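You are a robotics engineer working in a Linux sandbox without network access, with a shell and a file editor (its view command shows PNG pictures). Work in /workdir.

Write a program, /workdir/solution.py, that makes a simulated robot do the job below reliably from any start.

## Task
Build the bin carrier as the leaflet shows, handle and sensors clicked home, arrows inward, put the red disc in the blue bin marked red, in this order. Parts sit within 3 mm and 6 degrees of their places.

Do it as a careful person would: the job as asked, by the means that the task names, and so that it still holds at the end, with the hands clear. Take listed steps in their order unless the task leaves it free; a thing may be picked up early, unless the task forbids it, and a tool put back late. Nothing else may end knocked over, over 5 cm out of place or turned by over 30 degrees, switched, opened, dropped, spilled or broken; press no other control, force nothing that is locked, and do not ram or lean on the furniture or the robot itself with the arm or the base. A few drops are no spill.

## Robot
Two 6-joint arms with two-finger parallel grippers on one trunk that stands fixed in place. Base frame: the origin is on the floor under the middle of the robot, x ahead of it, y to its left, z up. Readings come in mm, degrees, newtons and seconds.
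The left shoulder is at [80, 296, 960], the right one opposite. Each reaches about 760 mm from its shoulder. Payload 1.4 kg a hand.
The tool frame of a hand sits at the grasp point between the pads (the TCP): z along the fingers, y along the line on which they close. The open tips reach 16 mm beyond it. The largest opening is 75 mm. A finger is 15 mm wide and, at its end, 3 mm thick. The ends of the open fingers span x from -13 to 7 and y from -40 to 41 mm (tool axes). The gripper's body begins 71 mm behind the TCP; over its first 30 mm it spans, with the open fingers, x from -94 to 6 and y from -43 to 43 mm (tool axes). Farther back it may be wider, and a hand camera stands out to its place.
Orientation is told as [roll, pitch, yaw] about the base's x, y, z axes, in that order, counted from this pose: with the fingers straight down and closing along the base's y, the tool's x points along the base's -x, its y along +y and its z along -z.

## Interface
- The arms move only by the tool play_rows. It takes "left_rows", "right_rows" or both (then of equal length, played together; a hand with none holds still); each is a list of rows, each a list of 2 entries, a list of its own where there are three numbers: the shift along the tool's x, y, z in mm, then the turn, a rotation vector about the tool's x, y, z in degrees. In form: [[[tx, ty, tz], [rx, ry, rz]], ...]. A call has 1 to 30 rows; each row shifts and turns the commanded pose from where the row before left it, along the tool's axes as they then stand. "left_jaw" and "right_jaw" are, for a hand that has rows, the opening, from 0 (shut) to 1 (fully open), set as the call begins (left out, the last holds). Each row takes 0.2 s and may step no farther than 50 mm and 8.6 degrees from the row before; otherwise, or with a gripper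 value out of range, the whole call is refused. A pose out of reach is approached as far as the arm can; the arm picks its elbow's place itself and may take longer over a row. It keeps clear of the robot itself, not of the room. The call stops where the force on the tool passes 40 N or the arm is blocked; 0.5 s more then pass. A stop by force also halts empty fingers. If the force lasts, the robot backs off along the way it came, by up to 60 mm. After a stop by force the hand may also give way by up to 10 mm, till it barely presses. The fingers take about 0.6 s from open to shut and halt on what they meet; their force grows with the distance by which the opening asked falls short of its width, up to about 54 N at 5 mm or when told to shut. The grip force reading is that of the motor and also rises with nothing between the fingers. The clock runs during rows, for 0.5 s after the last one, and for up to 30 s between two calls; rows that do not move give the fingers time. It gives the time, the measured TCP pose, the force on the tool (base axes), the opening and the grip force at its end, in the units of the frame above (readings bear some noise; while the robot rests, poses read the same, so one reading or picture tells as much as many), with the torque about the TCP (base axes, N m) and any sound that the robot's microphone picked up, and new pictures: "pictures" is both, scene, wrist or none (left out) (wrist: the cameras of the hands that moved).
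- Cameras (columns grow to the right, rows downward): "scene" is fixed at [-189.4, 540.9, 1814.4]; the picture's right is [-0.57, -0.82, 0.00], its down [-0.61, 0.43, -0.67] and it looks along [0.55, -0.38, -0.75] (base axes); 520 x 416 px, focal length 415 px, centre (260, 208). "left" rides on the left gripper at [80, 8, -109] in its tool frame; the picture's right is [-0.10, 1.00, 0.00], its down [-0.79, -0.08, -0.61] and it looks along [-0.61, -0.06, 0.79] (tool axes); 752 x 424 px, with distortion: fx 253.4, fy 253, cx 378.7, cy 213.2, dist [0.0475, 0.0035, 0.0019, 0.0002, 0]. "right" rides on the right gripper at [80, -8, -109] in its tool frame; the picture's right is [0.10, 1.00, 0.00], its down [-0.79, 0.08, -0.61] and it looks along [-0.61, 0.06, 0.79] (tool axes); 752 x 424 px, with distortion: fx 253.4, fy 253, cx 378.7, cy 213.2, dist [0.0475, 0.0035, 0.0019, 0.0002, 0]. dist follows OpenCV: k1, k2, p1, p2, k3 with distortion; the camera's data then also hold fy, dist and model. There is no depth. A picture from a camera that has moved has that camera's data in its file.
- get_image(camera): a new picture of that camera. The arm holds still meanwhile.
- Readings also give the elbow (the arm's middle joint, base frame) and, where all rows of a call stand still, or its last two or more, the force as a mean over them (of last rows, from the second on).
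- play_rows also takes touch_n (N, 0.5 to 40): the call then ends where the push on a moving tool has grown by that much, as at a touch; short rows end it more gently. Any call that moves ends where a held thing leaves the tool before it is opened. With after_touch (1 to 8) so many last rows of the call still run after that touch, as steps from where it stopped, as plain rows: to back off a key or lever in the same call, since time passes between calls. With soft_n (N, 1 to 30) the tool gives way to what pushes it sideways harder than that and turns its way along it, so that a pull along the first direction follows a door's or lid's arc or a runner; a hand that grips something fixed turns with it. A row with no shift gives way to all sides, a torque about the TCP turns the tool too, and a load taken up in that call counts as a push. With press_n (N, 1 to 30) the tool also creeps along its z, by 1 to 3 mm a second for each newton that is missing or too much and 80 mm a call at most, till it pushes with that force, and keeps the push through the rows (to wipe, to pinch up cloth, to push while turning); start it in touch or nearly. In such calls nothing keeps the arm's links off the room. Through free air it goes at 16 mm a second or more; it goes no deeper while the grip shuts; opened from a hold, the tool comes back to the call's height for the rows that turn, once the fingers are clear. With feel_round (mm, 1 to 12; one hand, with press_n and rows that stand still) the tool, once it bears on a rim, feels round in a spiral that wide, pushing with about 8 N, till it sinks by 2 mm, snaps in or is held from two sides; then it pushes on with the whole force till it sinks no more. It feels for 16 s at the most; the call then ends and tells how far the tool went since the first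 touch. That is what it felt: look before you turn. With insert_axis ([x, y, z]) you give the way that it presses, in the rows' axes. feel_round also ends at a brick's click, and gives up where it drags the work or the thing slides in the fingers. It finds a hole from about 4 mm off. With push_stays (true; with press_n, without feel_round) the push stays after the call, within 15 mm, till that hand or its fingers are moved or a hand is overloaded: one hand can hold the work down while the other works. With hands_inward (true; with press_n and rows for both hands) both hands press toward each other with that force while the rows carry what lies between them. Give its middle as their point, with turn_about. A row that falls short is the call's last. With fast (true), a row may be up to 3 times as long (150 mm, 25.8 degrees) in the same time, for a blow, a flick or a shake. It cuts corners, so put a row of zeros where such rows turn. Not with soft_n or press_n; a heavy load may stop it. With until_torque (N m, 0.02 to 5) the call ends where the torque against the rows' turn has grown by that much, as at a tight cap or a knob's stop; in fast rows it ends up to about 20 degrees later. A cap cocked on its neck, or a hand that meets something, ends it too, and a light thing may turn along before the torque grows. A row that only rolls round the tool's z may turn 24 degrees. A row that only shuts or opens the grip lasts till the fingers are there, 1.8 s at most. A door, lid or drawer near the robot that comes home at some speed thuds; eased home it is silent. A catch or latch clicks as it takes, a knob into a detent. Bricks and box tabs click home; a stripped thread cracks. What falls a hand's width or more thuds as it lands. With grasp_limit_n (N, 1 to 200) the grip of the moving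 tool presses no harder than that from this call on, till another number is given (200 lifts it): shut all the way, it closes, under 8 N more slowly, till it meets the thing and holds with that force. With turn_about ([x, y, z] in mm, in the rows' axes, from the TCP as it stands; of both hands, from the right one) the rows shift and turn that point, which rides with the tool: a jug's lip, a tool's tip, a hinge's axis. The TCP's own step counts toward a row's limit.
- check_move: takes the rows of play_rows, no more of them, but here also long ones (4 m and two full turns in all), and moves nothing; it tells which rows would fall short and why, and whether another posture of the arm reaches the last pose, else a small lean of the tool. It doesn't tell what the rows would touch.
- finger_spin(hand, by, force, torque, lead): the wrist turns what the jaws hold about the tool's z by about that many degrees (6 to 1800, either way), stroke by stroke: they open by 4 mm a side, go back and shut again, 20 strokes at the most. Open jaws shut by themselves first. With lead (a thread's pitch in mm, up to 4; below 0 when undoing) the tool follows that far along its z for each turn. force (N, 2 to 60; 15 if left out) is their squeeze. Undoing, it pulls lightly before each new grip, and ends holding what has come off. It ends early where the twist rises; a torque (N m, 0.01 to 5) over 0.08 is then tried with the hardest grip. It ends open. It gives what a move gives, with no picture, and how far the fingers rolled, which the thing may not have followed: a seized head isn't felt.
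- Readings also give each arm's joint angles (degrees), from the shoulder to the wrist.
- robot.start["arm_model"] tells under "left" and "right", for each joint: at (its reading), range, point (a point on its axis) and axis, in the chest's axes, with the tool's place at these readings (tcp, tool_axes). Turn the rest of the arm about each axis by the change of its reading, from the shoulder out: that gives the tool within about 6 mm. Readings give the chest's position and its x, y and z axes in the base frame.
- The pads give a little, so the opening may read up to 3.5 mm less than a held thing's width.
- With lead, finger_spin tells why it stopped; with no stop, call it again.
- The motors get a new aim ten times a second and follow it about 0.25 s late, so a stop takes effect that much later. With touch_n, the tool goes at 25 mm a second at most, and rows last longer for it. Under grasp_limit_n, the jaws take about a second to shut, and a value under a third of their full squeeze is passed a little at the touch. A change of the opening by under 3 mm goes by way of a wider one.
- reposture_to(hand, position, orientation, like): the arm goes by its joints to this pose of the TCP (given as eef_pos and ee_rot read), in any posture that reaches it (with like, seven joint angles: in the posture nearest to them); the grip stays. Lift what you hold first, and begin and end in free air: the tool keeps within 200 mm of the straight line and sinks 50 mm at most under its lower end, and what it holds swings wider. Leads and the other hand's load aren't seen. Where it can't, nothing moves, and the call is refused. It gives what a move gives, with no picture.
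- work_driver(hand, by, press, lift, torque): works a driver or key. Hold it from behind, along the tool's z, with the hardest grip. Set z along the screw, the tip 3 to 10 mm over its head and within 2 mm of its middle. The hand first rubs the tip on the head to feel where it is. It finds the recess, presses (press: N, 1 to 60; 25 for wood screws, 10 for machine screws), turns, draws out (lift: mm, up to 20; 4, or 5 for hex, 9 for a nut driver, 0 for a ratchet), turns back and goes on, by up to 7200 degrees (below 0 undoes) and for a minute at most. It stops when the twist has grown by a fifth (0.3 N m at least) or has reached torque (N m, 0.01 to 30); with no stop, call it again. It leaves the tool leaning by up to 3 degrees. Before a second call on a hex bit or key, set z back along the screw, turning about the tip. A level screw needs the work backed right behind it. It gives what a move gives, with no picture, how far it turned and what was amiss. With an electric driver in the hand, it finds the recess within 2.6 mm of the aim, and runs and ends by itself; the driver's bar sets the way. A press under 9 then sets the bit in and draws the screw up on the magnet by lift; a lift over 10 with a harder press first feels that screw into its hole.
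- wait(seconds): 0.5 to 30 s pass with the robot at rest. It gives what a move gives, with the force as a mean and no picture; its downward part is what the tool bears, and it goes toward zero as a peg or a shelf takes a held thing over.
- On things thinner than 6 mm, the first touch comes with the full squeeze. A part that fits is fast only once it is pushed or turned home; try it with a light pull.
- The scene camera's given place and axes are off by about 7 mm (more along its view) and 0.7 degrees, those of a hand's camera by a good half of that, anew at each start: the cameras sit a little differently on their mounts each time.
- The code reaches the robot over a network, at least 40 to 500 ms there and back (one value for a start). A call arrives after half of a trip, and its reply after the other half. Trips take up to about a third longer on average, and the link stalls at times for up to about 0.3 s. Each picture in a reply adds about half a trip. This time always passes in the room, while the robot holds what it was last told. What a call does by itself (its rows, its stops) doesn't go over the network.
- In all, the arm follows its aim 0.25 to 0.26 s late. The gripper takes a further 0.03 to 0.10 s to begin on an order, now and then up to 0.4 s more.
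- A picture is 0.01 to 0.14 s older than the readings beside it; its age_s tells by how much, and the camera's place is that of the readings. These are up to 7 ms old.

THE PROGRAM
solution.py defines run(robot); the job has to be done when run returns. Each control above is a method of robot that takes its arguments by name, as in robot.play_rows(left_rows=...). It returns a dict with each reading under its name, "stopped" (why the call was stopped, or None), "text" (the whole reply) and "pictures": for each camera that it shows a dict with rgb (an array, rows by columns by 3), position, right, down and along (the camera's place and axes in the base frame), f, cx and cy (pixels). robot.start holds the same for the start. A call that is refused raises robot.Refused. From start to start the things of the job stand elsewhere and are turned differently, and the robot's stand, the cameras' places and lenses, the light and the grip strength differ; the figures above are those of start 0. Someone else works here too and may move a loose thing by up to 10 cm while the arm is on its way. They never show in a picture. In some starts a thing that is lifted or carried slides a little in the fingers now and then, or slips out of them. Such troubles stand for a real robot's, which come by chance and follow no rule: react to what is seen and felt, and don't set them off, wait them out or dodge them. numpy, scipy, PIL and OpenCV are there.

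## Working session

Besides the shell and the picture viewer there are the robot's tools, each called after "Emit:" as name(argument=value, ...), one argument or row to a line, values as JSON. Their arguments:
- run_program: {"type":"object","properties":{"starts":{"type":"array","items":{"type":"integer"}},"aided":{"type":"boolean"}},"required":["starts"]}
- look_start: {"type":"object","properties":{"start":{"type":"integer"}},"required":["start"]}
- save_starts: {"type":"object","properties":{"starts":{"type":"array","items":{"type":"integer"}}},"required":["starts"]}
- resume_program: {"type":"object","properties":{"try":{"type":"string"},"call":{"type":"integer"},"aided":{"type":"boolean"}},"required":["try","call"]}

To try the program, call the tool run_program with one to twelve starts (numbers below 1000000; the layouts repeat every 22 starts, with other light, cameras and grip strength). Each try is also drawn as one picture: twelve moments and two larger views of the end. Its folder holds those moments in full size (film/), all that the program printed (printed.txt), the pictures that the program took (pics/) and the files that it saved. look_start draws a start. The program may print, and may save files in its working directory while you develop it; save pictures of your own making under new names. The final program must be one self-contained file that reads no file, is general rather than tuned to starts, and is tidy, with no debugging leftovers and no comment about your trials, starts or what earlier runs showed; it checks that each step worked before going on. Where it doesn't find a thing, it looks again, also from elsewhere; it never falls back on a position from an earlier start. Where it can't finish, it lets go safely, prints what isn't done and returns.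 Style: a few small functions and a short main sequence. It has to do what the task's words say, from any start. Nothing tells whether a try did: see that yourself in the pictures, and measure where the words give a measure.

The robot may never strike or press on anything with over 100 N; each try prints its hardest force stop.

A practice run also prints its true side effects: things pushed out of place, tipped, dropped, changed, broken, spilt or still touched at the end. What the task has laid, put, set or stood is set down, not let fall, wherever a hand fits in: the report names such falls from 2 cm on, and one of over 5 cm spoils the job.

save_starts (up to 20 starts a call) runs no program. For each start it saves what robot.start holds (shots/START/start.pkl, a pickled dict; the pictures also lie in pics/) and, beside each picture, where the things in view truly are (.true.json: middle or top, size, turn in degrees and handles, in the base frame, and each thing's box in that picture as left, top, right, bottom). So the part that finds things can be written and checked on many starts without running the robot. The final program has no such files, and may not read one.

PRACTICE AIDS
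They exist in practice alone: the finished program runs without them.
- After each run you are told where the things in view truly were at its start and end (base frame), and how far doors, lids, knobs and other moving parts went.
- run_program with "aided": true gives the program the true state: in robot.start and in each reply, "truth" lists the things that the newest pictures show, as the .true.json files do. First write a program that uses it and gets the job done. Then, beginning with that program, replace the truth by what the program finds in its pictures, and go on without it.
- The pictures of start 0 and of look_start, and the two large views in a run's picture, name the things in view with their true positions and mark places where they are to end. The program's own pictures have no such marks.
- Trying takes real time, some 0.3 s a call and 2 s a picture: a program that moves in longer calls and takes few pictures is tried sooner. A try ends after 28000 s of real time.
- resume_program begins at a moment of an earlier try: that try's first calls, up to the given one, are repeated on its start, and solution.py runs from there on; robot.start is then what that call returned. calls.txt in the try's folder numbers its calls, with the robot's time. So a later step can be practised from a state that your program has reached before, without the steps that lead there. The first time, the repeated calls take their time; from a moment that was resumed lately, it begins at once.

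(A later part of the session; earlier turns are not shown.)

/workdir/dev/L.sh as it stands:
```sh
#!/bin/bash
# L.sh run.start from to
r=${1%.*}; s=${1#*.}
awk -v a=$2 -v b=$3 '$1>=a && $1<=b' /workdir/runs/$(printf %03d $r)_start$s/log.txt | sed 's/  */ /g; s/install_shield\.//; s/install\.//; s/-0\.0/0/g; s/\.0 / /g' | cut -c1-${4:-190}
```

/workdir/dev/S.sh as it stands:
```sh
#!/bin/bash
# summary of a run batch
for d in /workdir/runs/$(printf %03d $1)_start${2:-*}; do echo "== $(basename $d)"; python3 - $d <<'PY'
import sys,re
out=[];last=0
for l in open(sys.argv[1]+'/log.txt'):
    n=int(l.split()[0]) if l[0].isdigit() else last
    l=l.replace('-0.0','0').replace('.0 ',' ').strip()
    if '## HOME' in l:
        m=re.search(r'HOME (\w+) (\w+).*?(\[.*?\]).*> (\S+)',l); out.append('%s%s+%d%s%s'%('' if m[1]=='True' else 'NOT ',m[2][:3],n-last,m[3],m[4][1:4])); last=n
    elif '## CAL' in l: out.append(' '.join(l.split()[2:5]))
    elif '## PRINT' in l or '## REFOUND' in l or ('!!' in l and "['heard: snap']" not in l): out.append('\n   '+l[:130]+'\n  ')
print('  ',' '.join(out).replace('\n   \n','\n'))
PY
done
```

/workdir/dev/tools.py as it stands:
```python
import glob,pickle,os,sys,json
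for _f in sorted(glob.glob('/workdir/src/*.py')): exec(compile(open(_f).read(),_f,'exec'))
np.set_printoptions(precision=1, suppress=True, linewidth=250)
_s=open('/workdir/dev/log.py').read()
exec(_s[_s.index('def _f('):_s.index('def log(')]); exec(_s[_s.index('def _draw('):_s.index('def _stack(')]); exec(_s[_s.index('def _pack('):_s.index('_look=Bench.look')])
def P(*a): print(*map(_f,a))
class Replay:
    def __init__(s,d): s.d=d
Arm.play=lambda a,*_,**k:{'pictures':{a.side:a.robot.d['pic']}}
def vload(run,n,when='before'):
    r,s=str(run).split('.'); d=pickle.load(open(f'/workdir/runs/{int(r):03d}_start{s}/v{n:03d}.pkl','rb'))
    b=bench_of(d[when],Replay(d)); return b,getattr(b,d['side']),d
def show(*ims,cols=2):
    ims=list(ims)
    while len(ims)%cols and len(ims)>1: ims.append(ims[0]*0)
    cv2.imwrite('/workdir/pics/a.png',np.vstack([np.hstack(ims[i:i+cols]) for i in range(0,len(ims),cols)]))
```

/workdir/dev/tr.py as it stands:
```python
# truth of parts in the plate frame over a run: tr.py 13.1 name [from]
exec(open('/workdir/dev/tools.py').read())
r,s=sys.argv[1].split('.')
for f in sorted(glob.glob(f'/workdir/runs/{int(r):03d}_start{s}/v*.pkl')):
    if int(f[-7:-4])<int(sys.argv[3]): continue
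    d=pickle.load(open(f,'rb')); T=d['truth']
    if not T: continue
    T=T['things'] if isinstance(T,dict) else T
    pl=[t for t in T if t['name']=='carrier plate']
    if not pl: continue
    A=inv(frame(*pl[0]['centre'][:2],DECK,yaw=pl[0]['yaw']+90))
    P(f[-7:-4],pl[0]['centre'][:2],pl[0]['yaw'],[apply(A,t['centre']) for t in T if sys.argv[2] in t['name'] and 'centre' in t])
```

Emit:
run_program(
  starts=[8,10,11,15,16,17,18,19],
  aided=true,
)

```text
start 8: the program ran to its end; ended at 785 s after 467 calls; force stops 0; side effects: none; picture: runs/018_start8/film.png
truly, at the start (base frame, mm): carrier plate middle [456.0, 1.0, 876.0], turned -89.0 degrees; bin guide middle [407.0, -267.0, 866.0], turned -88.0 degrees; bin guide middle [409.0, -319.0, 866.0], turned -88.0 degrees; bin guide middle [411.0, -371.0, 866.0], turned -88.0 degrees; bin guide middle [413.0, -423.0, 866.0], turned -88.0 degrees; splash shield middle [553.0, 435.0, 906.0], turned -87.0 degrees; carrier bin middle [427.0, 566.0, 895.0], turned -87.0 degrees; carrier bin middle [435.0, 429.0, 895.0], turned -87.0 degrees; carrier bin middle [443.0, 292.0, 895.0], turned -87.0 degrees; bin sensor middle [369.0, -482.0, 865.0], turned -88.0 degrees; bin sensor middle [415.0, -480.0, 865.0], turned -88.0 degrees; bin sensor middle [461.0, -478.0, 865.0], turned -88.0 degrees; pull handle middle [420.0, -600.0, 876.0], turned 2.0 degrees; red disc middle [418.0, -544.0, 890.0], turned 92.0 degrees; guide parts tray middle [413.0, -432.0, 869.0], turned -88.0 degrees; top machine drawer middle [429.0, -545.0, 692.0], slid to 0.0 (shut 0.0, open 360.0)
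truly, at the end (base frame, mm): carrier plate middle [408.0, -5.0, 876.0], turned -89.0 degrees; bin guide middle [415.0, 181.0, 872.0], turned -89.0 degrees; bin guide middle [417.0, 57.0, 872.0], turned -89.0 degrees; bin guide middle [419.0, -67.0, 872.0], turned -89.0 degrees; bin guide middle [421.0, -191.0, 872.0], turned -89.0 degrees; splash shield middle [489.0, -6.0, 903.0], turned 106.0 degrees; carrier bin middle [434.0, 563.0, 895.0], turned -86.0 degrees; carrier bin middle [444.0, 427.0, 895.0], turned -86.0 degrees; carrier bin middle [454.0, 291.0, 895.0], turned -86.0 degrees; bin sensor middle [369.0, -482.0, 865.0], turned -88.0 degrees; bin sensor middle [415.0, -480.0, 865.0], turned -88.0 degrees; bin sensor middle [461.0, -478.0, 865.0], turned -88.0 degrees; pull handle middle [420.0, -600.0, 876.0], turned 2.0 degrees; red disc middle [418.0, -544.0, 890.0], turned 92.0 degrees; blue bin marked red top [442.0, 564.0, 859.0], turned -86.0 degrees; guide parts tray middle [413.0, -432.0, 869.0], turned -88.0 degrees
truly, parts that move: top machine drawer slides from 0 (shut) to 360 (open) mm: 0 at the start, 0 to 0 on the way, 0 at the end; second cupboard door turns from 0 (shut) to 110 (open) degrees: 0 at the start, 0 to 0 on the way, 0 at the end; bin drawer slides from 0 (shut) to 170 (open) mm: 0 at the start, 0 to 0 on the way, 0 at the end
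Trying again: the shield does not go in
Trying again: not found: shield
Trying again: not found: shield
Trying again: not found: shield
Trying again: not found: shield
Trying again: not found: shield
Trying again: not found: shield
Trying again: not found: shield
Trying again: not found: shield
Stopped: the shield could not be put in its place. Not done: shield, sensor, sensor, sensor, handle, green bin, white bin, red bin, disc

start 10: the program ran to its end; ended at 870 s after 484 calls; force stops 0; side effects: none; picture: runs/018_start10/film.png
truly, at the start (base frame, mm): carrier plate middle [469.0, -3.0, 876.0], turned -88.0 degrees; bin guide middle [379.0, -270.0, 866.0], turned -86.0 degrees; bin guide middle [383.0, -321.0, 866.0], turned -86.0 degrees; bin guide middle [386.0, -373.0, 866.0], turned -86.0 degrees; bin guide middle [389.0, -425.0, 866.0], turned -86.0 degrees; splash shield middle [553.0, 431.0, 906.0], turned -91.0 degrees; carrier bin middle [439.0, 571.0, 895.0], turned -91.0 degrees; carrier bin middle [436.0, 434.0, 895.0], turned -91.0 degrees; carrier bin middle [433.0, 297.0, 895.0], turned -91.0 degrees; bin sensor middle [347.0, -485.0, 865.0], turned -86.0 degrees; bin sensor middle [393.0, -482.0, 865.0], turned -86.0 degrees; bin sensor middle [439.0, -479.0, 865.0], turned -86.0 degrees; pull handle middle [401.0, -602.0, 876.0], turned 4.0 degrees; red disc middle [397.0, -546.0, 890.0], turned 94.0 degrees; blue bin marked red top [446.0, 571.0, 859.0], turned -91.0 degrees; guide parts tray middle [390.0, -434.0, 869.0], turned -86.0 degrees
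truly, at the end (base frame, mm): carrier plate middle [396.0, -11.0, 876.0], turned -90.0 degrees; bin guide middle [406.0, 176.0, 872.0], turned -90.0 degrees; bin guide middle [406.0, 52.0, 872.0], turned -90.0 degrees; bin guide middle [406.0, -73.0, 872.0], turned -90.0 degrees; bin guide middle [405.0, -197.0, 872.0], turned -90.0 degrees; splash shield middle [484.0, -12.0, 912.0], turned 90.0 degrees; carrier bin middle [407.0, 113.0, 901.0], turned -90.0 degrees; carrier bin middle [407.0, -10.0, 901.0], turned -90.0 degrees; carrier bin middle [406.0, -134.0, 901.0], turned -90.0 degrees; bin sensor middle [328.0, -134.0, 871.0], turned -90.0 degrees; bin sensor middle [329.0, -10.0, 871.0], turned -90.0 degrees; bin sensor middle [329.0, 114.0, 871.0], turned -90.0 degrees; pull handle middle [305.0, -10.0, 882.0], turned 90.0 degrees; red disc middle [406.0, 116.0, 867.0], turned -159.0 degrees; blue bin marked red top [415.0, 113.0, 865.0], turned -90.0 degrees; guide parts tray middle [390.0, -434.0, 869.0], turned -86.0 degrees
Trying again: the guide is not where it was

start 11: the program ran to its end; ended at 884 s after 487 calls; force stops 0; side effects: none; picture: runs/018_start11/film.png
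truly, at the start (base frame, mm): carrier plate middle [520.0, -16.0, 876.0], turned -96.0 degrees; bin guide middle [419.0, -285.0, 866.0], turned -94.0 degrees; bin guide middle [416.0, -337.0, 866.0], turned -94.0 degrees; bin guide middle [413.0, -389.0, 866.0], turned -94.0 degrees; bin guide middle [409.0, -441.0, 866.0], turned -94.0 degrees; splash shield middle [555.0, 420.0, 906.0], turned -95.0 degrees; carrier bin middle [450.0, 567.0, 895.0], turned -95.0 degrees; carrier bin middle [438.0, 430.0, 895.0], turned -95.0 degrees; carrier bin middle [426.0, 294.0, 895.0], turned -95.0 degrees; bin sensor middle [360.0, -495.0, 865.0], turned -94.0 degrees; bin sensor middle [406.0, -498.0, 865.0], turned -94.0 degrees; bin sensor middle [452.0, -501.0, 865.0], turned -94.0 degrees; pull handle middle [398.0, -618.0, 876.0], turned -4.0 degrees; red disc middle [402.0, -562.0, 890.0], turned 86.0 degrees; blue bin marked red top [457.0, 566.0, 859.0], turned -95.0 degrees; guide parts tray middle [409.0, -450.0, 869.0], turned -94.0 degrees
truly, at the end (base frame, mm): carrier plate middle [403.0, -16.0, 876.0], turned -90.0 degrees; bin guide middle [412.0, 170.0, 872.0], turned -90.0 degrees; bin guide middle [413.0, 46.0, 872.0], turned -90.0 degrees; bin guide middle [413.0, -78.0, 872.0], turned -90.0 degrees; bin guide middle [414.0, -202.0, 872.0], turned -90.0 degrees; splash shield middle [491.0, -15.0, 912.0], turned 90.0 degrees; carrier bin middle [413.0, 109.0, 901.0], turned -89.0 degrees; carrier bin middle [414.0, -17.0, 901.0], turned -90.0 degrees; carrier bin middle [414.0, -139.0, 901.0], turned -90.0 degrees; bin sensor middle [335.0, 108.0, 871.0], turned -89.0 degrees; bin sensor middle [336.0, -16.0, 871.0], turned -90.0 degrees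; bin sensor middle [336.0, -140.0, 871.0], turned -90.0 degrees; pull handle middle [312.0, -16.0, 882.0], turned 90.0 degrees; red disc middle [412.0, 107.0, 867.0], turned 176.0 degrees; blue bin marked red top [420.0, 109.0, 865.0], turned -89.0 degrees; guide parts tray middle [409.0, -450.0, 869.0], turned -94.0 degrees

start 15: the program ran to its end; ended at 820 s after 472 calls; force stops 0; side effects: none; picture: runs/018_start15/film.png
truly, at the start (base frame, mm): carrier plate middle [461.0, -19.0, 876.0], turned -86.0 degrees; bin guide middle [390.0, -289.0, 866.0], turned -92.0 degrees; bin guide middle [388.0, -341.0, 866.0], turned -92.0 degrees; bin guide middle [387.0, -393.0, 866.0], turned -92.0 degrees; bin guide middle [386.0, -445.0, 866.0], turned -92.0 degrees; splash shield middle [549.0, 417.0, 906.0], turned -87.0 degrees; carrier bin middle [425.0, 549.0, 895.0], turned -87.0 degrees; carrier bin middle [431.0, 412.0, 895.0], turned -87.0 degrees; carrier bin middle [437.0, 275.0, 895.0], turned -87.0 degrees; bin sensor middle [338.0, -501.0, 865.0], turned -92.0 degrees; bin sensor middle [384.0, -502.0, 865.0], turned -92.0 degrees; bin sensor middle [430.0, -503.0, 865.0], turned -92.0 degrees; pull handle middle [381.0, -622.0, 876.0], turned -2.0 degrees; red disc middle [382.0, -566.0, 890.0], turned 88.0 degrees; blue bin marked red top [432.0, 549.0, 859.0], turned -87.0 degrees; guide parts tray middle [385.0, -454.0, 869.0], turned -92.0 degrees
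truly, at the end (base frame, mm): carrier plate middle [392.0, -19.0, 876.0], turned -90.0 degrees; bin guide middle [402.0, 168.0, 872.0], turned -90.0 degrees; bin guide middle [402.0, 44.0, 872.0], turned -90.0 degrees; bin guide middle [402.0, -80.0, 872.0], turned -90.0 degrees; bin guide middle [402.0, -205.0, 872.0], turned -90.0 degrees; splash shield middle [480.0, -19.0, 912.0], turned 90.0 degrees; carrier bin middle [403.0, 105.0, 901.0], turned -89.0 degrees; carrier bin middle [404.0, -17.0, 901.0], turned -90.0 degrees; carrier bin middle [403.0, -142.0, 901.0], turned -90.0 degrees; bin sensor middle [325.0, -18.0, 872.0], turned -90.0 degrees; bin sensor middle [325.0, 105.0, 871.0], turned -91.0 degrees; bin sensor middle [325.0, -142.0, 872.0], turned -91.0 degrees; pull handle middle [301.0, -18.0, 882.0], turned 90.0 degrees; red disc middle [394.0, 102.0, 867.0], turned 172.0 degrees; blue bin marked red top [411.0, 105.0, 865.0], turned -89.0 degrees; guide parts tray middle [385.0, -454.0, 869.0], turned -92.0 degrees

start 16: the program ran to its end; ended at 917 s after 445 calls; force stops 0; side effects: none; picture: runs/018_start16/film.png
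truly, at the start (base frame, mm): carrier plate middle [471.0, -12.0, 876.0], turned -92.0 degrees; bin guide middle [399.0, -298.0, 866.0], turned -91.0 degrees; bin guide middle [399.0, -350.0, 866.0], turned -91.0 degrees; bin guide middle [398.0, -402.0, 866.0], turned -91.0 degrees; bin guide middle [397.0, -454.0, 866.0], turned -91.0 degrees; splash shield middle [563.0, 433.0, 906.0], turned -88.0 degrees; carrier bin middle [440.0, 565.0, 895.0], turned -88.0 degrees; carrier bin middle [445.0, 428.0, 895.0], turned -88.0 degrees; carrier bin middle [450.0, 291.0, 895.0], turned -88.0 degrees; bin sensor middle [350.0, -511.0, 865.0], turned -91.0 degrees; bin sensor middle [396.0, -511.0, 865.0], turned -91.0 degrees; bin sensor middle [442.0, -512.0, 865.0], turned -91.0 degrees; pull handle middle [394.0, -631.0, 876.0], turned -1.0 degrees; red disc middle [395.0, -575.0, 890.0], turned 89.0 degrees; blue bin marked red top [447.0, 566.0, 859.0], turned -88.0 degrees; guide parts tray middle [397.0, -463.0, 869.0], turned -91.0 degrees
truly, at the end (base frame, mm): carrier plate middle [401.0, -12.0, 876.0], turned -89.0 degrees; bin guide middle [409.0, 174.0, 872.0], turned -90.0 degrees; bin guide middle [410.0, 50.0, 872.0], turned -90.0 degrees; bin guide middle [412.0, -74.0, 872.0], turned -90.0 degrees; bin guide middle [413.0, -198.0, 872.0], turned -90.0 degrees; splash shield middle [489.0, -12.0, 912.0], turned 91.0 degrees; carrier bin middle [411.0, 112.0, 901.0], turned -90.0 degrees; carrier bin middle [412.0, -11.0, 901.0], turned -89.0 degrees; carrier bin middle [413.0, -137.0, 901.0], turned -90.0 degrees; bin sensor middle [334.0, -13.0, 871.0], turned -89.0 degrees; bin sensor middle [333.0, 111.0, 871.0], turned -89.0 degrees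; bin sensor middle [335.0, -137.0, 871.0], turned -89.0 degrees; pull handle middle [310.0, -13.0, 882.0], turned 90.0 degrees; red disc middle [410.0, 115.0, 867.0], turned -179.0 degrees; blue bin marked red top [419.0, 112.0, 865.0], turned -90.0 degrees; guide parts tray middle [397.0, -463.0, 869.0], turned -91.0 degrees

start 17: the program ran to its end; ended at 810 s after 441 calls; force stops 0; side effects: none; picture: runs/018_start17/film.png
truly, at the start (base frame, mm): carrier plate middle [510.0, 1.0, 876.0], turned -88.0 degrees; bin guide middle [417.0, -264.0, 866.0], turned -92.0 degrees; bin guide middle [415.0, -316.0, 866.0], turned -92.0 degrees; bin guide middle [412.0, -367.0, 866.0], turned -92.0 degrees; bin guide middle [410.0, -419.0, 866.0], turned -92.0 degrees; splash shield middle [554.0, 430.0, 906.0], turned -91.0 degrees; carrier bin middle [438.0, 568.0, 895.0], turned -91.0 degrees; carrier bin middle [436.0, 431.0, 895.0], turned -91.0 degrees; carrier bin middle [435.0, 294.0, 895.0], turned -91.0 degrees; bin sensor middle [362.0, -474.0, 865.0], turned -92.0 degrees; bin sensor middle [408.0, -476.0, 865.0], turned -92.0 degrees; bin sensor middle [454.0, -478.0, 865.0], turned -92.0 degrees; pull handle middle [402.0, -596.0, 876.0], turned -2.0 degrees; red disc middle [405.0, -540.0, 890.0], turned 88.0 degrees; blue bin marked red top [446.0, 568.0, 859.0], turned -91.0 degrees; guide parts tray middle [410.0, -428.0, 869.0], turned -92.0 degrees
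truly, at the end (base frame, mm): carrier plate middle [406.0, -4.0, 876.0], turned -90.0 degrees; bin guide middle [416.0, 182.0, 872.0], turned -90.0 degrees; bin guide middle [416.0, 58.0, 872.0], turned -90.0 degrees; bin guide middle [416.0, -66.0, 872.0], turned -90.0 degrees; bin guide middle [417.0, -190.0, 872.0], turned -90.0 degrees; splash shield middle [494.0, -4.0, 912.0], turned 90.0 degrees; carrier bin middle [418.0, 119.0, 901.0], turned -90.0 degrees; carrier bin middle [417.0, -4.0, 901.0], turned -90.0 degrees; carrier bin middle [418.0, -127.0, 901.0], turned -90.0 degrees; bin sensor middle [339.0, 120.0, 871.0], turned -89.0 degrees; bin sensor middle [339.0, -4.0, 871.0], turned -90.0 degrees; bin sensor middle [339.0, -128.0, 871.0], turned -89.0 degrees; pull handle middle [315.0, -4.0, 882.0], turned 90.0 degrees; red disc middle [415.0, 119.0, 867.0], turned 171.0 degrees; blue bin marked red top [426.0, 120.0, 865.0], turned -90.0 degrees; guide parts tray middle [410.0, -428.0, 869.0], turned -92.0 degrees

start 18: the program ran to its end; ended at 1190 s after 633 calls; force stops 0; side effects: none; picture: runs/018_start18/film.png
truly, at the start (base frame, mm): carrier plate middle [506.0, -10.0, 876.0], turned -98.0 degrees; bin guide middle [394.0, -296.0, 866.0], turned -90.0 degrees; bin guide middle [394.0, -348.0, 866.0], turned -90.0 degrees; bin guide middle [394.0, -400.0, 866.0], turned -90.0 degrees; bin guide middle [394.0, -452.0, 866.0], turned -90.0 degrees; splash shield middle [567.0, 437.0, 906.0], turned -88.0 degrees; carrier bin middle [443.0, 569.0, 895.0], turned -88.0 degrees; carrier bin middle [449.0, 432.0, 895.0], turned -88.0 degrees; carrier bin middle [455.0, 295.0, 895.0], turned -88.0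 degrees; bin sensor middle [348.0, -509.0, 865.0], turned -90.0 degrees; bin sensor middle [394.0, -509.0, 865.0], turned -90.0 degrees; bin sensor middle [440.0, -509.0, 865.0], turned -90.0 degrees; pull handle middle [393.0, -629.0, 876.0], turned 0.0 degrees; red disc middle [394.0, -573.0, 890.0], turned 90.0 degrees; blue bin marked red top [451.0, 569.0, 859.0], turned -88.0 degrees; guide parts tray middle [394.0, -461.0, 869.0], turned -90.0 degrees
truly, at the end (base frame, mm): carrier plate middle [395.0, -10.0, 876.0], turned -90.0 degrees; bin guide middle [404.0, 176.0, 872.0], turned -89.0 degrees; bin guide middle [405.0, 52.0, 872.0], turned -90.0 degrees; bin guide middle [405.0, -71.0, 872.0], turned -90.0 degrees; bin guide middle [406.0, -196.0, 872.0], turned -90.0 degrees; splash shield middle [483.0, -9.0, 912.0], turned 90.0 degrees; carrier bin middle [407.0, 113.0, 901.0], turned -90.0 degrees; carrier bin middle [406.0, -9.0, 901.0], turned -90.0 degrees; carrier bin middle [408.0, -133.0, 901.0], turned -90.0 degrees; bin sensor middle [328.0, -10.0, 871.0], turned -89.0 degrees; bin sensor middle [327.0, 114.0, 871.0], turned -89.0 degrees; bin sensor middle [328.0, -134.0, 872.0], turned -90.0 degrees; pull handle middle [304.0, -10.0, 882.0], turned 91.0 degrees; red disc middle [402.0, 119.0, 867.0], turned -170.0 degrees; blue bin marked red top [415.0, 113.0, 865.0], turned -90.0 degrees; guide parts tray middle [394.0, -461.0, 869.0], turned -90.0 degrees
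Trying again: stopped in row 9 (right hand): the held thing left the tool; the commanded pose is now the measured one
Trying again: the sensor is not where it was

start 19: the program ran to its end; ended at 1237 s after 796 calls; force stops 0; side effects: none; picture: runs/018_start19/film.png
truly, at the start (base frame, mm): carrier plate middle [460.0, -18.0, 876.0], turned -88.0 degrees; bin guide middle [384.0, -277.0, 866.0], turned -87.0 degrees; bin guide middle [387.0, -329.0, 866.0], turned -87.0 degrees; bin guide middle [391.0, -381.0, 866.0], turned -87.0 degrees; bin guide middle [394.0, -433.0, 866.0], turned -87.0 degrees; splash shield middle [561.0, 411.0, 906.0], turned -94.0 degrees; carrier bin middle [453.0, 556.0, 895.0], turned -94.0 degrees; carrier bin middle [444.0, 420.0, 895.0], turned -94.0 degrees; carrier bin middle [434.0, 283.0, 895.0], turned -94.0 degrees; bin sensor middle [351.0, -492.0, 865.0], turned -87.0 degrees; bin sensor middle [397.0, -489.0, 865.0], turned -87.0 degrees; bin sensor middle [443.0, -487.0, 865.0], turned -87.0 degrees; pull handle middle [405.0, -609.0, 876.0], turned 3.0 degrees; red disc middle [401.0, -553.0, 890.0], turned 93.0 degrees; blue bin marked red top [461.0, 556.0, 859.0], turned -94.0 degrees; guide parts tray middle [394.0, -442.0, 869.0], turned -87.0 degrees
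truly, at the end (base frame, mm): carrier plate middle [406.0, -17.0, 876.0], turned -90.0 degrees; bin guide middle [415.0, 169.0, 872.0], turned -90.0 degrees; bin guide middle [416.0, 45.0, 872.0], turned -90.0 degrees; bin guide middle [417.0, -79.0, 872.0], turned -90.0 degrees; bin guide middle [418.0, -203.0, 872.0], turned -90.0 degrees; splash shield middle [565.0, -21.0, 851.0], turned 90.0 degrees; carrier bin middle [467.0, 554.0, 895.0], turned -94.0 degrees; carrier bin middle [458.0, 418.0, 895.0], turned -94.0 degrees; carrier bin middle [448.0, 282.0, 895.0], turned -94.0 degrees; bin sensor middle [351.0, -492.0, 865.0], turned -87.0 degrees; bin sensor middle [397.0, -489.0, 865.0], turned -87.0 degrees; bin sensor middle [443.0, -487.0, 865.0], turned -87.0 degrees; pull handle middle [405.0, -609.0, 876.0], turned 3.0 degrees; red disc middle [401.0, -553.0, 890.0], turned 93.0 degrees; blue bin marked red top [475.0, 554.0, 859.0], turned -94.0 degrees; guide parts tray middle [394.0, -442.0, 869.0], turned -87.0 degrees
Trying again: the fingers missed the shield
Trying again: not found: shield
Trying again: the fingers missed the shield
Trying again: not found: shield
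Stopped: the shield could not be put in its place. Not done: shield, sensor, sensor, sensor, handle, green bin, white bin, red bin, disc
```

```bash
cd /workdir; dev/S.sh 18 | cut -c1-420
```

```text
== 018_start10
   CAL 5.5 54 gui+109[-0.8 0.5 0.1].92 
   113 ## PRINT Trying again: the guide is not where it was
   118 ## REFOUND guide <392.7 -290.2 857.7 2.6 1 7.0> 0.96/173
   gui+34[-0.4 -0.4 0.0].88 gui+26[-0.3 0 -0.4].98 gui+24[-0.3 -0.2 -0.2].96 shi+72[-0.4 -0.5 0.0].82 sen+25[-0.3 0.3 0].99 sen+24[-0.3 0.1 0].99 sen+25[-0.3 -0.2 -0.1].99 han+26[0 0.1 -0.1].86 gre+27[0 0.6 0.5].78 whi+32[0 0.7 0.4].81 red+24[0 0 0.5].86 
   476 ## REFOUND disc <404.6 117.6 867.5 -5.7 -0.2 -90.0> 0.99/68
   dis+28[-3.4 -1.7 -7.0].99 gre+3[-0.1 0.7 0.8].85 whi+2[-0.3 0.7 1.1].85 red+2[-0.3 -0.2 1.5].78
== 018_start11
   CAL 4 54 gui+113[-0.2 0 0.1].97 gui+22[-0.6 -0.4 0.0].97 gui+24[-0.3 -0.5 -0.3].96 gui+21[0 -0.2 -0.2].97 shi+56[-0.1 0.6 0.2].83 sen+22[-0.4 0.1 0.2].99 sen+24[-0.4 0 0.0].99 sen+31[-0.3 -0.1 -0.1].99 han+25[-0.3 0 -0.3].85 gre+29[-0.5 0.8 0.6].78 NOT whi+25[-2.4 1.5 0.6].81 whi+29[-0.3 -1.1 0.8].83 red+33[-0.8 0.9 0.4].80 
   479 ## REFOUND disc <407.9 104.2 867.5 0.1 5.9 5.9> 0.99/68
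   dis+25[-3.3 -5.8 -6.8].99 gre+3[-0.6 0.8 0.9].81 whi+2[-0.3 -0.9 1.1].85 red+2[-0.9 1 1.2].77
== 018_start15
   CAL 3.9 54 gui+107[-1 0.1 0].96 gui+23[-0.7 0 0].97 gui+22[-0.4 0.2 0.0].95 gui+23[-0.5 0.3 0.2].98 shi+58[-0.6 -0.3 0.2].81 sen+27[-0.1 0 0.0].97 sen+26[-0.5 0.2 0.0].97 sen+44[-0.4 0.4 -0.1].90 han+22[-0.1 0.1 -0.4].85 gre+30[-0.1 0.7 0.5].78 whi+27[0.8 1.4 0.4].84 red+28[0 1 0.4].86 
   464 ## REFOUND disc <398.4 101 866.9 -3.4 0.6 -89.9> 0.98/68
   dis+27[-10.5 -7.1 -8.4].98 gre+3[-0.2 0.8 0.5].79 whi+2[0.6 1.4 0.8].85 red+2[-0.6 -0.7 0.9].75
== 018_start16
   CAL 4 54 gui+106[0.1 0.4 0.1].86 gui+24[-0.1 -0.3 0].83 gui+23[0.4 -0.1 -0.4].97 gui+23[0.1 -0.1 -0.2].96 shi+56[-0.1 -0.2 0.1].85 sen+22[-0.1 0.1 0.1].99 sen+23[0 -0.1 -0.3].99 sen+22[-0.3 -0.3 -0.1].99 han+24[-0.1 0.1 -0.4].88 gre+31[-0.3 -1.2 0.6].79 whi+27[0.5 0.7 0.7].82 red+30[1 -0.1 0.5].87 
   437 ## REFOUND disc <405.5 114.6 867.4 -0.3 5.5 -6.1> 0.99/68
   dis+26[-1.3 -1.2 -7.6].99 gre+3[-0.4 -1.1 1.1].85 whi+2[0.1 0.8 1.3].85 red+2[0.7 -0.1 1.3].78
== 018_start17
   CAL 4.5 54 gui+101[-1.1 0.2 0.2].91 gui+22[0 0.2 0].89 gui+22[0.1 -0.1 -0.2].94 gui+21[0 -0.2 -0.1].97 
   221 ## REFOUND shield <483.1 -5.7 861.5 0.1 0 -179.5> 0.82/65
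   shi+55[0.5 0.6 -0.1].82 sen+30[-0.2 0.2 -0.1].95 sen+27[-0.4 0.3 -0.2].96 sen+25[-0.5 0 -0.2].90 han+24[0.2 0.1 -0.3].94 gre+30[0.9 0.5 0.5].82 whi+26[0.3 -0.3 0.5].82 red+23[-0.8 -0.2 0.2].81 
   433 ## REFOUND disc <405.4 115.9 866.9 -4.9 -0.1 -90.3> 0.99/68
   dis+27[-3.3 -5.4 -8.1].99 gre+3[0.9 0.6 0.7].85 whi+2[0.2 -0.2 0.7].82 red+2[1.6 -0.5 0.8].78
== 018_start18
   CAL 8.2 54 
   79 !! stopped in row 9 (right hand): the held thing left the tool; the commanded pose is now the measured one ['stopped in row 9 (
   79 ## PRINT Trying again: stopped in row 9 (right hand): the held thing left the tool; the commanded pose is now the measured one
   84 ## REFOUND guide <404 -270.1 857.5 12.7 0.1 -3.5> 0.95/110
   gui+136[-0.2 0.5 0.0].97 gui+22[0 -0.4 -0.1].99 gui+21[-0.4 -0.5 -0.2].97 gui+22[-0.5 -0.3 0.1].97 
   283 ## REFOUND shield <495.7 -13.1 861.5 0.1 0.1 -177.8> 0.85/72
   NOT shi+82[10.2 -0.9 -0.2].85 shi+61[-0.3 0.2 0.3].69 sen+29[-0.3 0.2 0.1].99 sen+22[-0.1 0 -0.2].99 
   398 ## PRINT Trying again: the sensor is not where it was
   403 ## REFOUND sensor <384.4 -432.2 854.8 -0.7 0.5 8.1> 0.97/47
   sen+31[-0.1 -0.1 -0.1].99 han+25[-0.1 0.1 -0.4].88 gre+32[1.7 0.1 0.5].79 whi+36[0.2 1.5 0.7].81 red+42[1.9 -0.3 0.5].85 
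   589 ## REFOUND disc <403.6 116.8 868.3 0.6 4.3 0.2> 0.99/68
   dis+28[-4.2 0.2 -7.1].99 gre+3[1.6 0.2 0.9].86 whi+2[0 0.8 1.3].85 NOT red+2[1.7 -1.6 1.3].78 red+36[1.9 -0.8 0.5].86
== 018_start19
   CAL 6.8 54 gui+104[-0.3 0.2 0.2].96 gui+24[-0.1 0 0.1].96 gui+22[0.1 -0.3 -0.2].95 gui+23[0.1 -0.2 0].97 NOT shi+74[-3.6 0.7 0.2].83 
   377 ## REFOUND shield <488.3 -18.6 861 0.1 0 -177.0> 0.71/63
   NOT shi+130[4.6 0.5 0].71 NOT shi+63[3.5 -3.4 0.2].72 
   504 ## REFOUND shield <488 -19.6 861 0.1 0 -177.1> 0.71/62
   NOT shi+64[4.3 -0.7 0].71 NOT shi+165[3.7 -0.4 0.2].75 
   738 ## REFOUND shield <481.3 -23.6 860.6 0 0.2 -179.9> 0.49/110
   NOT shi+69[-4.4 -3 0].49 
   752 ## PRINT Trying again: the fingers missed the shield
   764 ## PRINT Trying again: not found: shield
   770 ## REFOUND shield <553.7 281.5 856.7 -0.1 0.1 -2.6> 0.42/63
   784 ## PRINT Trying again: the fingers missed the shield
   795 ## PRINT Trying again: not found: shield
   795 ## PRINT Stopped: the shield could not be put in its place. Not done: shield, sensor, sensor, sensor, handle, green bin, white
  
== 018_start8
   CAL 3.8 54 gui+105[-0.3 0 0.1].74 gui+24[0 -0.1 0.1].67 gui+23[-0.1 -0.4 -0.4].77 gui+23[-0.5 -0.5 -0.1].96 
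   251 ## REFOUND shield <486.6 -6 861.7 0.1 0 -177.2> 0.78/68
   NOT shi+76[4.2 -0.2 0.1].78 
   395 ## PRINT Trying again: the shield does not go in
   409 ## PRINT Trying again: not found: shield
   417 ## PRINT Trying again: not found: shield
   425 ## PRINT Trying again: not found: shield
   433 ## PRINT Trying again: not found: shield
   441 ## PRINT Trying again: not found: shield
   449 ## PRINT Trying again: not found: shield
   457 ## PRINT Trying again: not found: shield
   465 ## PRINT Trying again: not found: shield
   465 ## PRINT Stopped: the shield could not be put in its place. Not done: shield, sensor, sensor, sensor, handle, green bin, white
  
```

```bash
cd /workdir && dev/L.sh 18.8 212 251 175 | cut -c1-175 | sed 's/insert\.//; s/watch_shield\.//'; python3 dev/tr.py 18.8 'splash shield' 210 | head -12
```

```text
212 lift_shield.settle.move l <534.8 360.3 944.3 2.7 16.1 -86.2> w 2.7 F [-2.8 0 -3.8] off [47.8 443.5 23.5 4 1.4 -176.8]
213 lift_shield.look.view l <534.9 360.3 944.4 2.7 16.1 -86.2> w 2.7 F [-2 0.7 -3.1] off [47.9 443.5 23.6 4 1.4 -176.8]
213 look l local [-1.6 1.9 8.1 0.7 0 0.4] pl:0.55/37 G:0.40/80 W:0.47/84 sh:0.06/21 off [51.6 445.6 34 4 2.7 -177.2] grip <0 -73.3 60 0 15.2 -90.0>
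214 lift_shield.settle.move l <542.4 361.8 956.9 3.4 16.3 -85.4> w 2.7 F [-7.4 1.1 -5.4] off [55.6 442.2 36.5 5 2 -177.8]
215 lift_shield.settle.move l <543.3 360.4 960.7 4.1 15.8 -85.5> w 2.7 F [-5.9 1 -4.9] off [57.5 440.3 39.6 6 1.2 -178.0]
216 lift_shield.look.view l <543.6 360.3 960.9 4.2 15.8 -85.5> w 2.7 F [-0.7 0 -3.7] off [57.9 440.2 39.9 6.1 1.3 -178.0]
216 look l local [-1.6 1.9 8.1 0.7 0 0.4] pl:0.26/42 G:0.38/75 W:0.54/91 sh:0.06/21 off [57.9 440.2 39.9 6.1 1.3 -178.0] grip <0 -73.3 60 0 15.2 -90.0>
217 lift_shield.settle.move l <537.5 359.6 1007 9.2 16.6 -84.2> w 2.7 F [-8.5 1 -8.0] off [56.9 440.7 87.8 13.6 3 -177.7]
218 lift_shield.settle.move l <538.8 358 1013 10.3 16.8 -83.7> w 2.7 F [0.8 -0.2 -3.8] off [59 439.5 94.2 15.2 3.4 -177.5]
219 lift_shield.look.view l <538.8 358 1012.8 10.3 16.8 -83.7> w 2.7 F [0.2 -0.1 -4.0] off [59 439.5 94 15.2 3.4 -177.5]
219 look l local [-14.5 4.3 -1.4 -0.7 -0.2 1.7] pl:0.96/101 G:0.77/149 W:0.92/152 sh:0.06/21 off [47 440.2 82.6 15.3 1.4 -176.1] grip <0 -73.3 60 0 15.2 -90.0>
220 pick.lift_shield.travel l <426.8 255.2 1023.2 5.2 15.9 -88.7> w 2.7 F [2.2 -1.2 -0.9] off [-50.9 334.9 102.5 -7.8 -1.3 178.2]
221 carry.travel l <377.1 138.6 1045.8 -6.5 -6.4 17.5> w 2.7 F [3.7 -2.1 -0.2] off [-147.3 122 101.5 14.8 -19.1 -72.6]
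222 carry.travel l <480.9 66.1 978 -0.3 15.3 91.4> w 2.7 F [-3.3 0.8 -3.5] off [0 -1.8 56.1 -0.1 -0.3 -0.1]
223 carry.move l <483.1 64.5 970.2 -0.4 15.5 91.4> w 2.7 F [1.5 -1.1 -0.9] off [2.4 -3.5 48.6 -0.3 -0.4 0]
224 jaw r <272.9 -330.7 999.7 0 -9.8 0.1> w 0 F [0 0.1 -0.1]
225 travel r <377.7 -128.9 1033.5 0.2 -45.1 26.5> w 0 F [0 -0.1 0.3]
226 look.view l <483 64.7 969.7 -0.3 15.5 91.4> w 2.7 F [1.5 -0.3 -1.6] off [2.2 -3.4 48.1 -0.3 -0.3 0]
226 look l local [-3.5 1.1 -1.5 0.5 0.4 0.2] pl:0.61/414 sh:0.06/21 off [10.4 -3.7 46.5 0.9 0.3 -0.6] grip <0 -73.3 60 0 15.2 -90.0>
227 look.view r <377.3 -128.1 1033.5 0.2 -45.1 26.6> w 0 F [-0.1 -1.8 0.1]
227 look r local [-3.7 -1 -0.4 0 0.1 1.2] pl:0.93/721 R:0.68/145 G:0.61/138 W:0.67/106 sh:0.06/21
227 ## WATCH <0 -67.5 63.8 0 17 -90.0> off [11.5 2.2 41.2 2.7 0.3 -1.5]
228 engage.dab l <484 61.4 959.7 -0.7 16.5 91.5> w 2.7 F [-0.4 0.6 -0.4] off [4.5 -0.4 33.7 0.7 -0.7 0.2]
229 engage.move l <483.2 61.3 956.3 -0.4 16.6 91.7> w 2.7 F [1.5 -0.8 -3.2] off [3.5 -0.6 30.5 0.6 -0.4 0.4]
230 lower.settle.move l <484.4 61.4 954.4 -0.4 17.1 91.9> w 2.7 F [-2.4 0.8 -3.5] off [4.9 -1.1 29.2 0 -0.4 0.5]
231 lower.settle.move l <484.3 61.1 951.8 -0.5 17.1 91.8> w 2.7 F [8.7 -1.8 -0.6] off [4.8 -1.3 26.5 0.1 -0.5 0.4]
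232 lower.settle.move l <484.2 63.1 952.6 -0.5 17.1 91.8> w 2.7 F [-6.5 1.5 -6.2] off [4.7 0.7 27.4 0 -0.5 0.4]
233 lower.settle.move l <483.1 61.8 952.8 -0.7 17.2 91.6> w 2.7 F [0.7 -0.7 -3.8] off [3.6 -0.8 27.7 -0.1 -0.7 0.3]
234 lower.settle.move l <483 62.3 953.8 -0.6 17.2 91.6> w 2.7 F [-0.1 -0.4 -3.8] off [3.4 -0.3 28.7 -0.1 -0.6 0.2]
235 lower.look.view l <483 62.3 953.9 -0.6 17.2 91.6> w 2.7 F [-0.2 -0.8 -3.4] off [3.4 -0.3 28.8 -0.1 -0.6 0.2]
235 look l local [-2.7 2.3 -1.7 0.5 0.3 0.3] pl:0.63/366 sh:0.06/21 off [4 2.9 28.5 0 -0.7 1.4] grip <0 -67.5 63.8 0 17 -90.0>
236 lower.dab l <485.2 60.6 924.6 0.1 17.1 91.6> w 2.7 F [0.5 -0.5 -0.1] off [4.4 0.1 -0.6 0 0.1 1.2]
237 lower.dab l <484.8 60.6 924.9 -0.4 17.2 91.4> w 2.7 F [5.1 -1.2 2.5] off [4.4 0 -0.2 -0.1 -0.4 1.1]
238 lower.dab l <484.8 61.3 924.5 0 17.3 91.3> w 2.7 F [-7.3 2.2 -4.0] off [3.8 0.6 -0.5 -0.2 0 0.9]
239 lower.dab l <485.1 61.8 924.7 0.1 17.2 91.3> w 2.7 F [-0.4 0.6 1.8] off [3.9 1.2 -0.5 -0.1 0.1 0.9]
240 lower.dab l <484.9 61.5 924.6 0.1 17.2 91.3> w 2.7 F [-4.4 2.1 -1.5] off [3.7 0.9 -0.6 -0.1 0.1 0.9]
241 lower.dab l <484.7 61 924.8 0 17.2 91.2> w 2.7 F [2.5 0.1 1.8] off [3.5 0.4 -0.3 -0.1 0 0.8]
242 lower.dab l <484.6 61.1 924.9 -0.2 17.2 91.0> w 2.7 F [3.7 -1.2 0.4] off [3.5 0.5 -0.2 -0.1 -0.2 0.7]
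243 lower.dab l <484.1 60.6 924.4 -0.2 17.2 91.0> w 2.7 F [-4.5 1.5 -2.8] off [3 0.1 -0.8 -0.1 -0.2 0.7]
244 carry.release.move l <485 61.3 924.7 0.1 17 91.8> w 2.7 F [3.8 -0.6 -0.3]
245 carry.release.jaw l <484.8 61.4 924.4 -0.1 17.1 91.7> w 14.7 F [-1.7 1.2 0.2]
246 carry.release.move l <484.2 60.5 998 -0.5 17 91.5> w 14.7 F [-4.1 0.3 -2.6]
247 is_home.park.travel r <270.5 -330 998.5 0.1 -9.6 0> w 0 F [-0.3 1.3 -1.3]
248 is_home.travel l <345.6 -8.9 973.5 0 -9.6 0.6> w 14.7 F [1.8 -1 1.0]
249 is_home.look.view l <345.6 -8.9 973.5 0 -9.6 0.6> w 14.7 F [2 -1.1 1.5]
249 look l local [-4.4 -0.3 -1.5 0.1 0.1 1.2] pl:0.92/1107 G:0.70/133 sh:0.40/77
250 find_again.find_shield.travel l <424.4 424.5 1027.2 0.1 -19.8 0.3> w 14.7 F [2 0.8 0.9]
251 find_shield.look.view l <424.5 424.5 1027.2 0.1 -19.8 0.3> w 14.7 F [1.9 0.7 0.7]
251 look l local [-12.2 1.5 0.7 -0.5 0.2 1.0] pl:0.79/137 R:0.88/173 G:0.74/177 W:0.98/189
251 ## FOUND plate <393.9 -8 861.6 -0.1 0 1.4> 0.79
251 ## FOUND sensor <447.3 -482.2 856 0 0 2.6> 0.00
251 ## FOUND sensor <401.4 -483.6 856.2 0 0 1.9> 0.00
251 ## FOUND disc <403.1 -547.3 888.1 0 0 -23.4> 0.00
251 ## FOUND handle <404.7 -602.7 856.2 0 0 -91.0> 0.00
251 ## FOUND sensor <354.8 -483 856.3 0 0 1.3> 0.00
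251 ## FOUND post <402.8 -546.8 888.1 0 0 -23.3> 0.00
251 ## FOUND red bin <413.1 562 856 0 0 4.8> 0.88
251 ## FOUND green bin <436.3 289.5 856.6 0 0 4.9> 0.74
251 ## FOUND white bin <424.2 425.9 856.6 0 0 4.7> 0.98
251 ## FOUND shield <486.6 -6 861.7 0.1 0 -177.2> 0.78
251 ## REFOUND shield <486.6 -6 861.7 0.1 0 -177.2> 0.78/68
251 ## HOME False shield [4.2 -0.2 0.1] <92.8 -0.2 0.1 0 0 -178.5> 0.78/68
251 ## PLAN t=417 cpu=42 0 left shield [<0 -70 62 0 15 -90.0> 3] <486.6 -6 861.7 0.1 0 -177.2> <88.6 0 0 0 0 180.0>
210 [408.0 -5.0] -89.0 [[156.7 438.3 67.0]]
213 [408.0 -5.0] -89.0 [[141.7 439.6 73.0]]
216 [408.0 -5.0] -89.0 [[147.6 434.5 79.0]]
219 [408.0 -5.0] -89.0 [[143.6 432.6 126.0]]
226 [408.0 -5.0] -89.0 [[98.0 -0.7 90.0]]
227 [408.0 -5.0] -89.0 [[98.0 -0.7 90.0]]
235 [408.0 -5.0] -89.0 [[91.0 0.4 78.0]]
249 [408.0 -5.0] -89.0 [[92.0 -0.6 50.0]]
251 [408.0 -5.0] -89.0 [[92.0 -0.6 50.0]]
255 [408.0 -5.0] -89.0 [[92.0 -0.6 50.0]]
261 [408.0 -5.0] -89.0 [[92.0 -0.6 50.0]]
267 [408.0 -5.0] -89.0 [[93.0 -0.6 50.0]]
```

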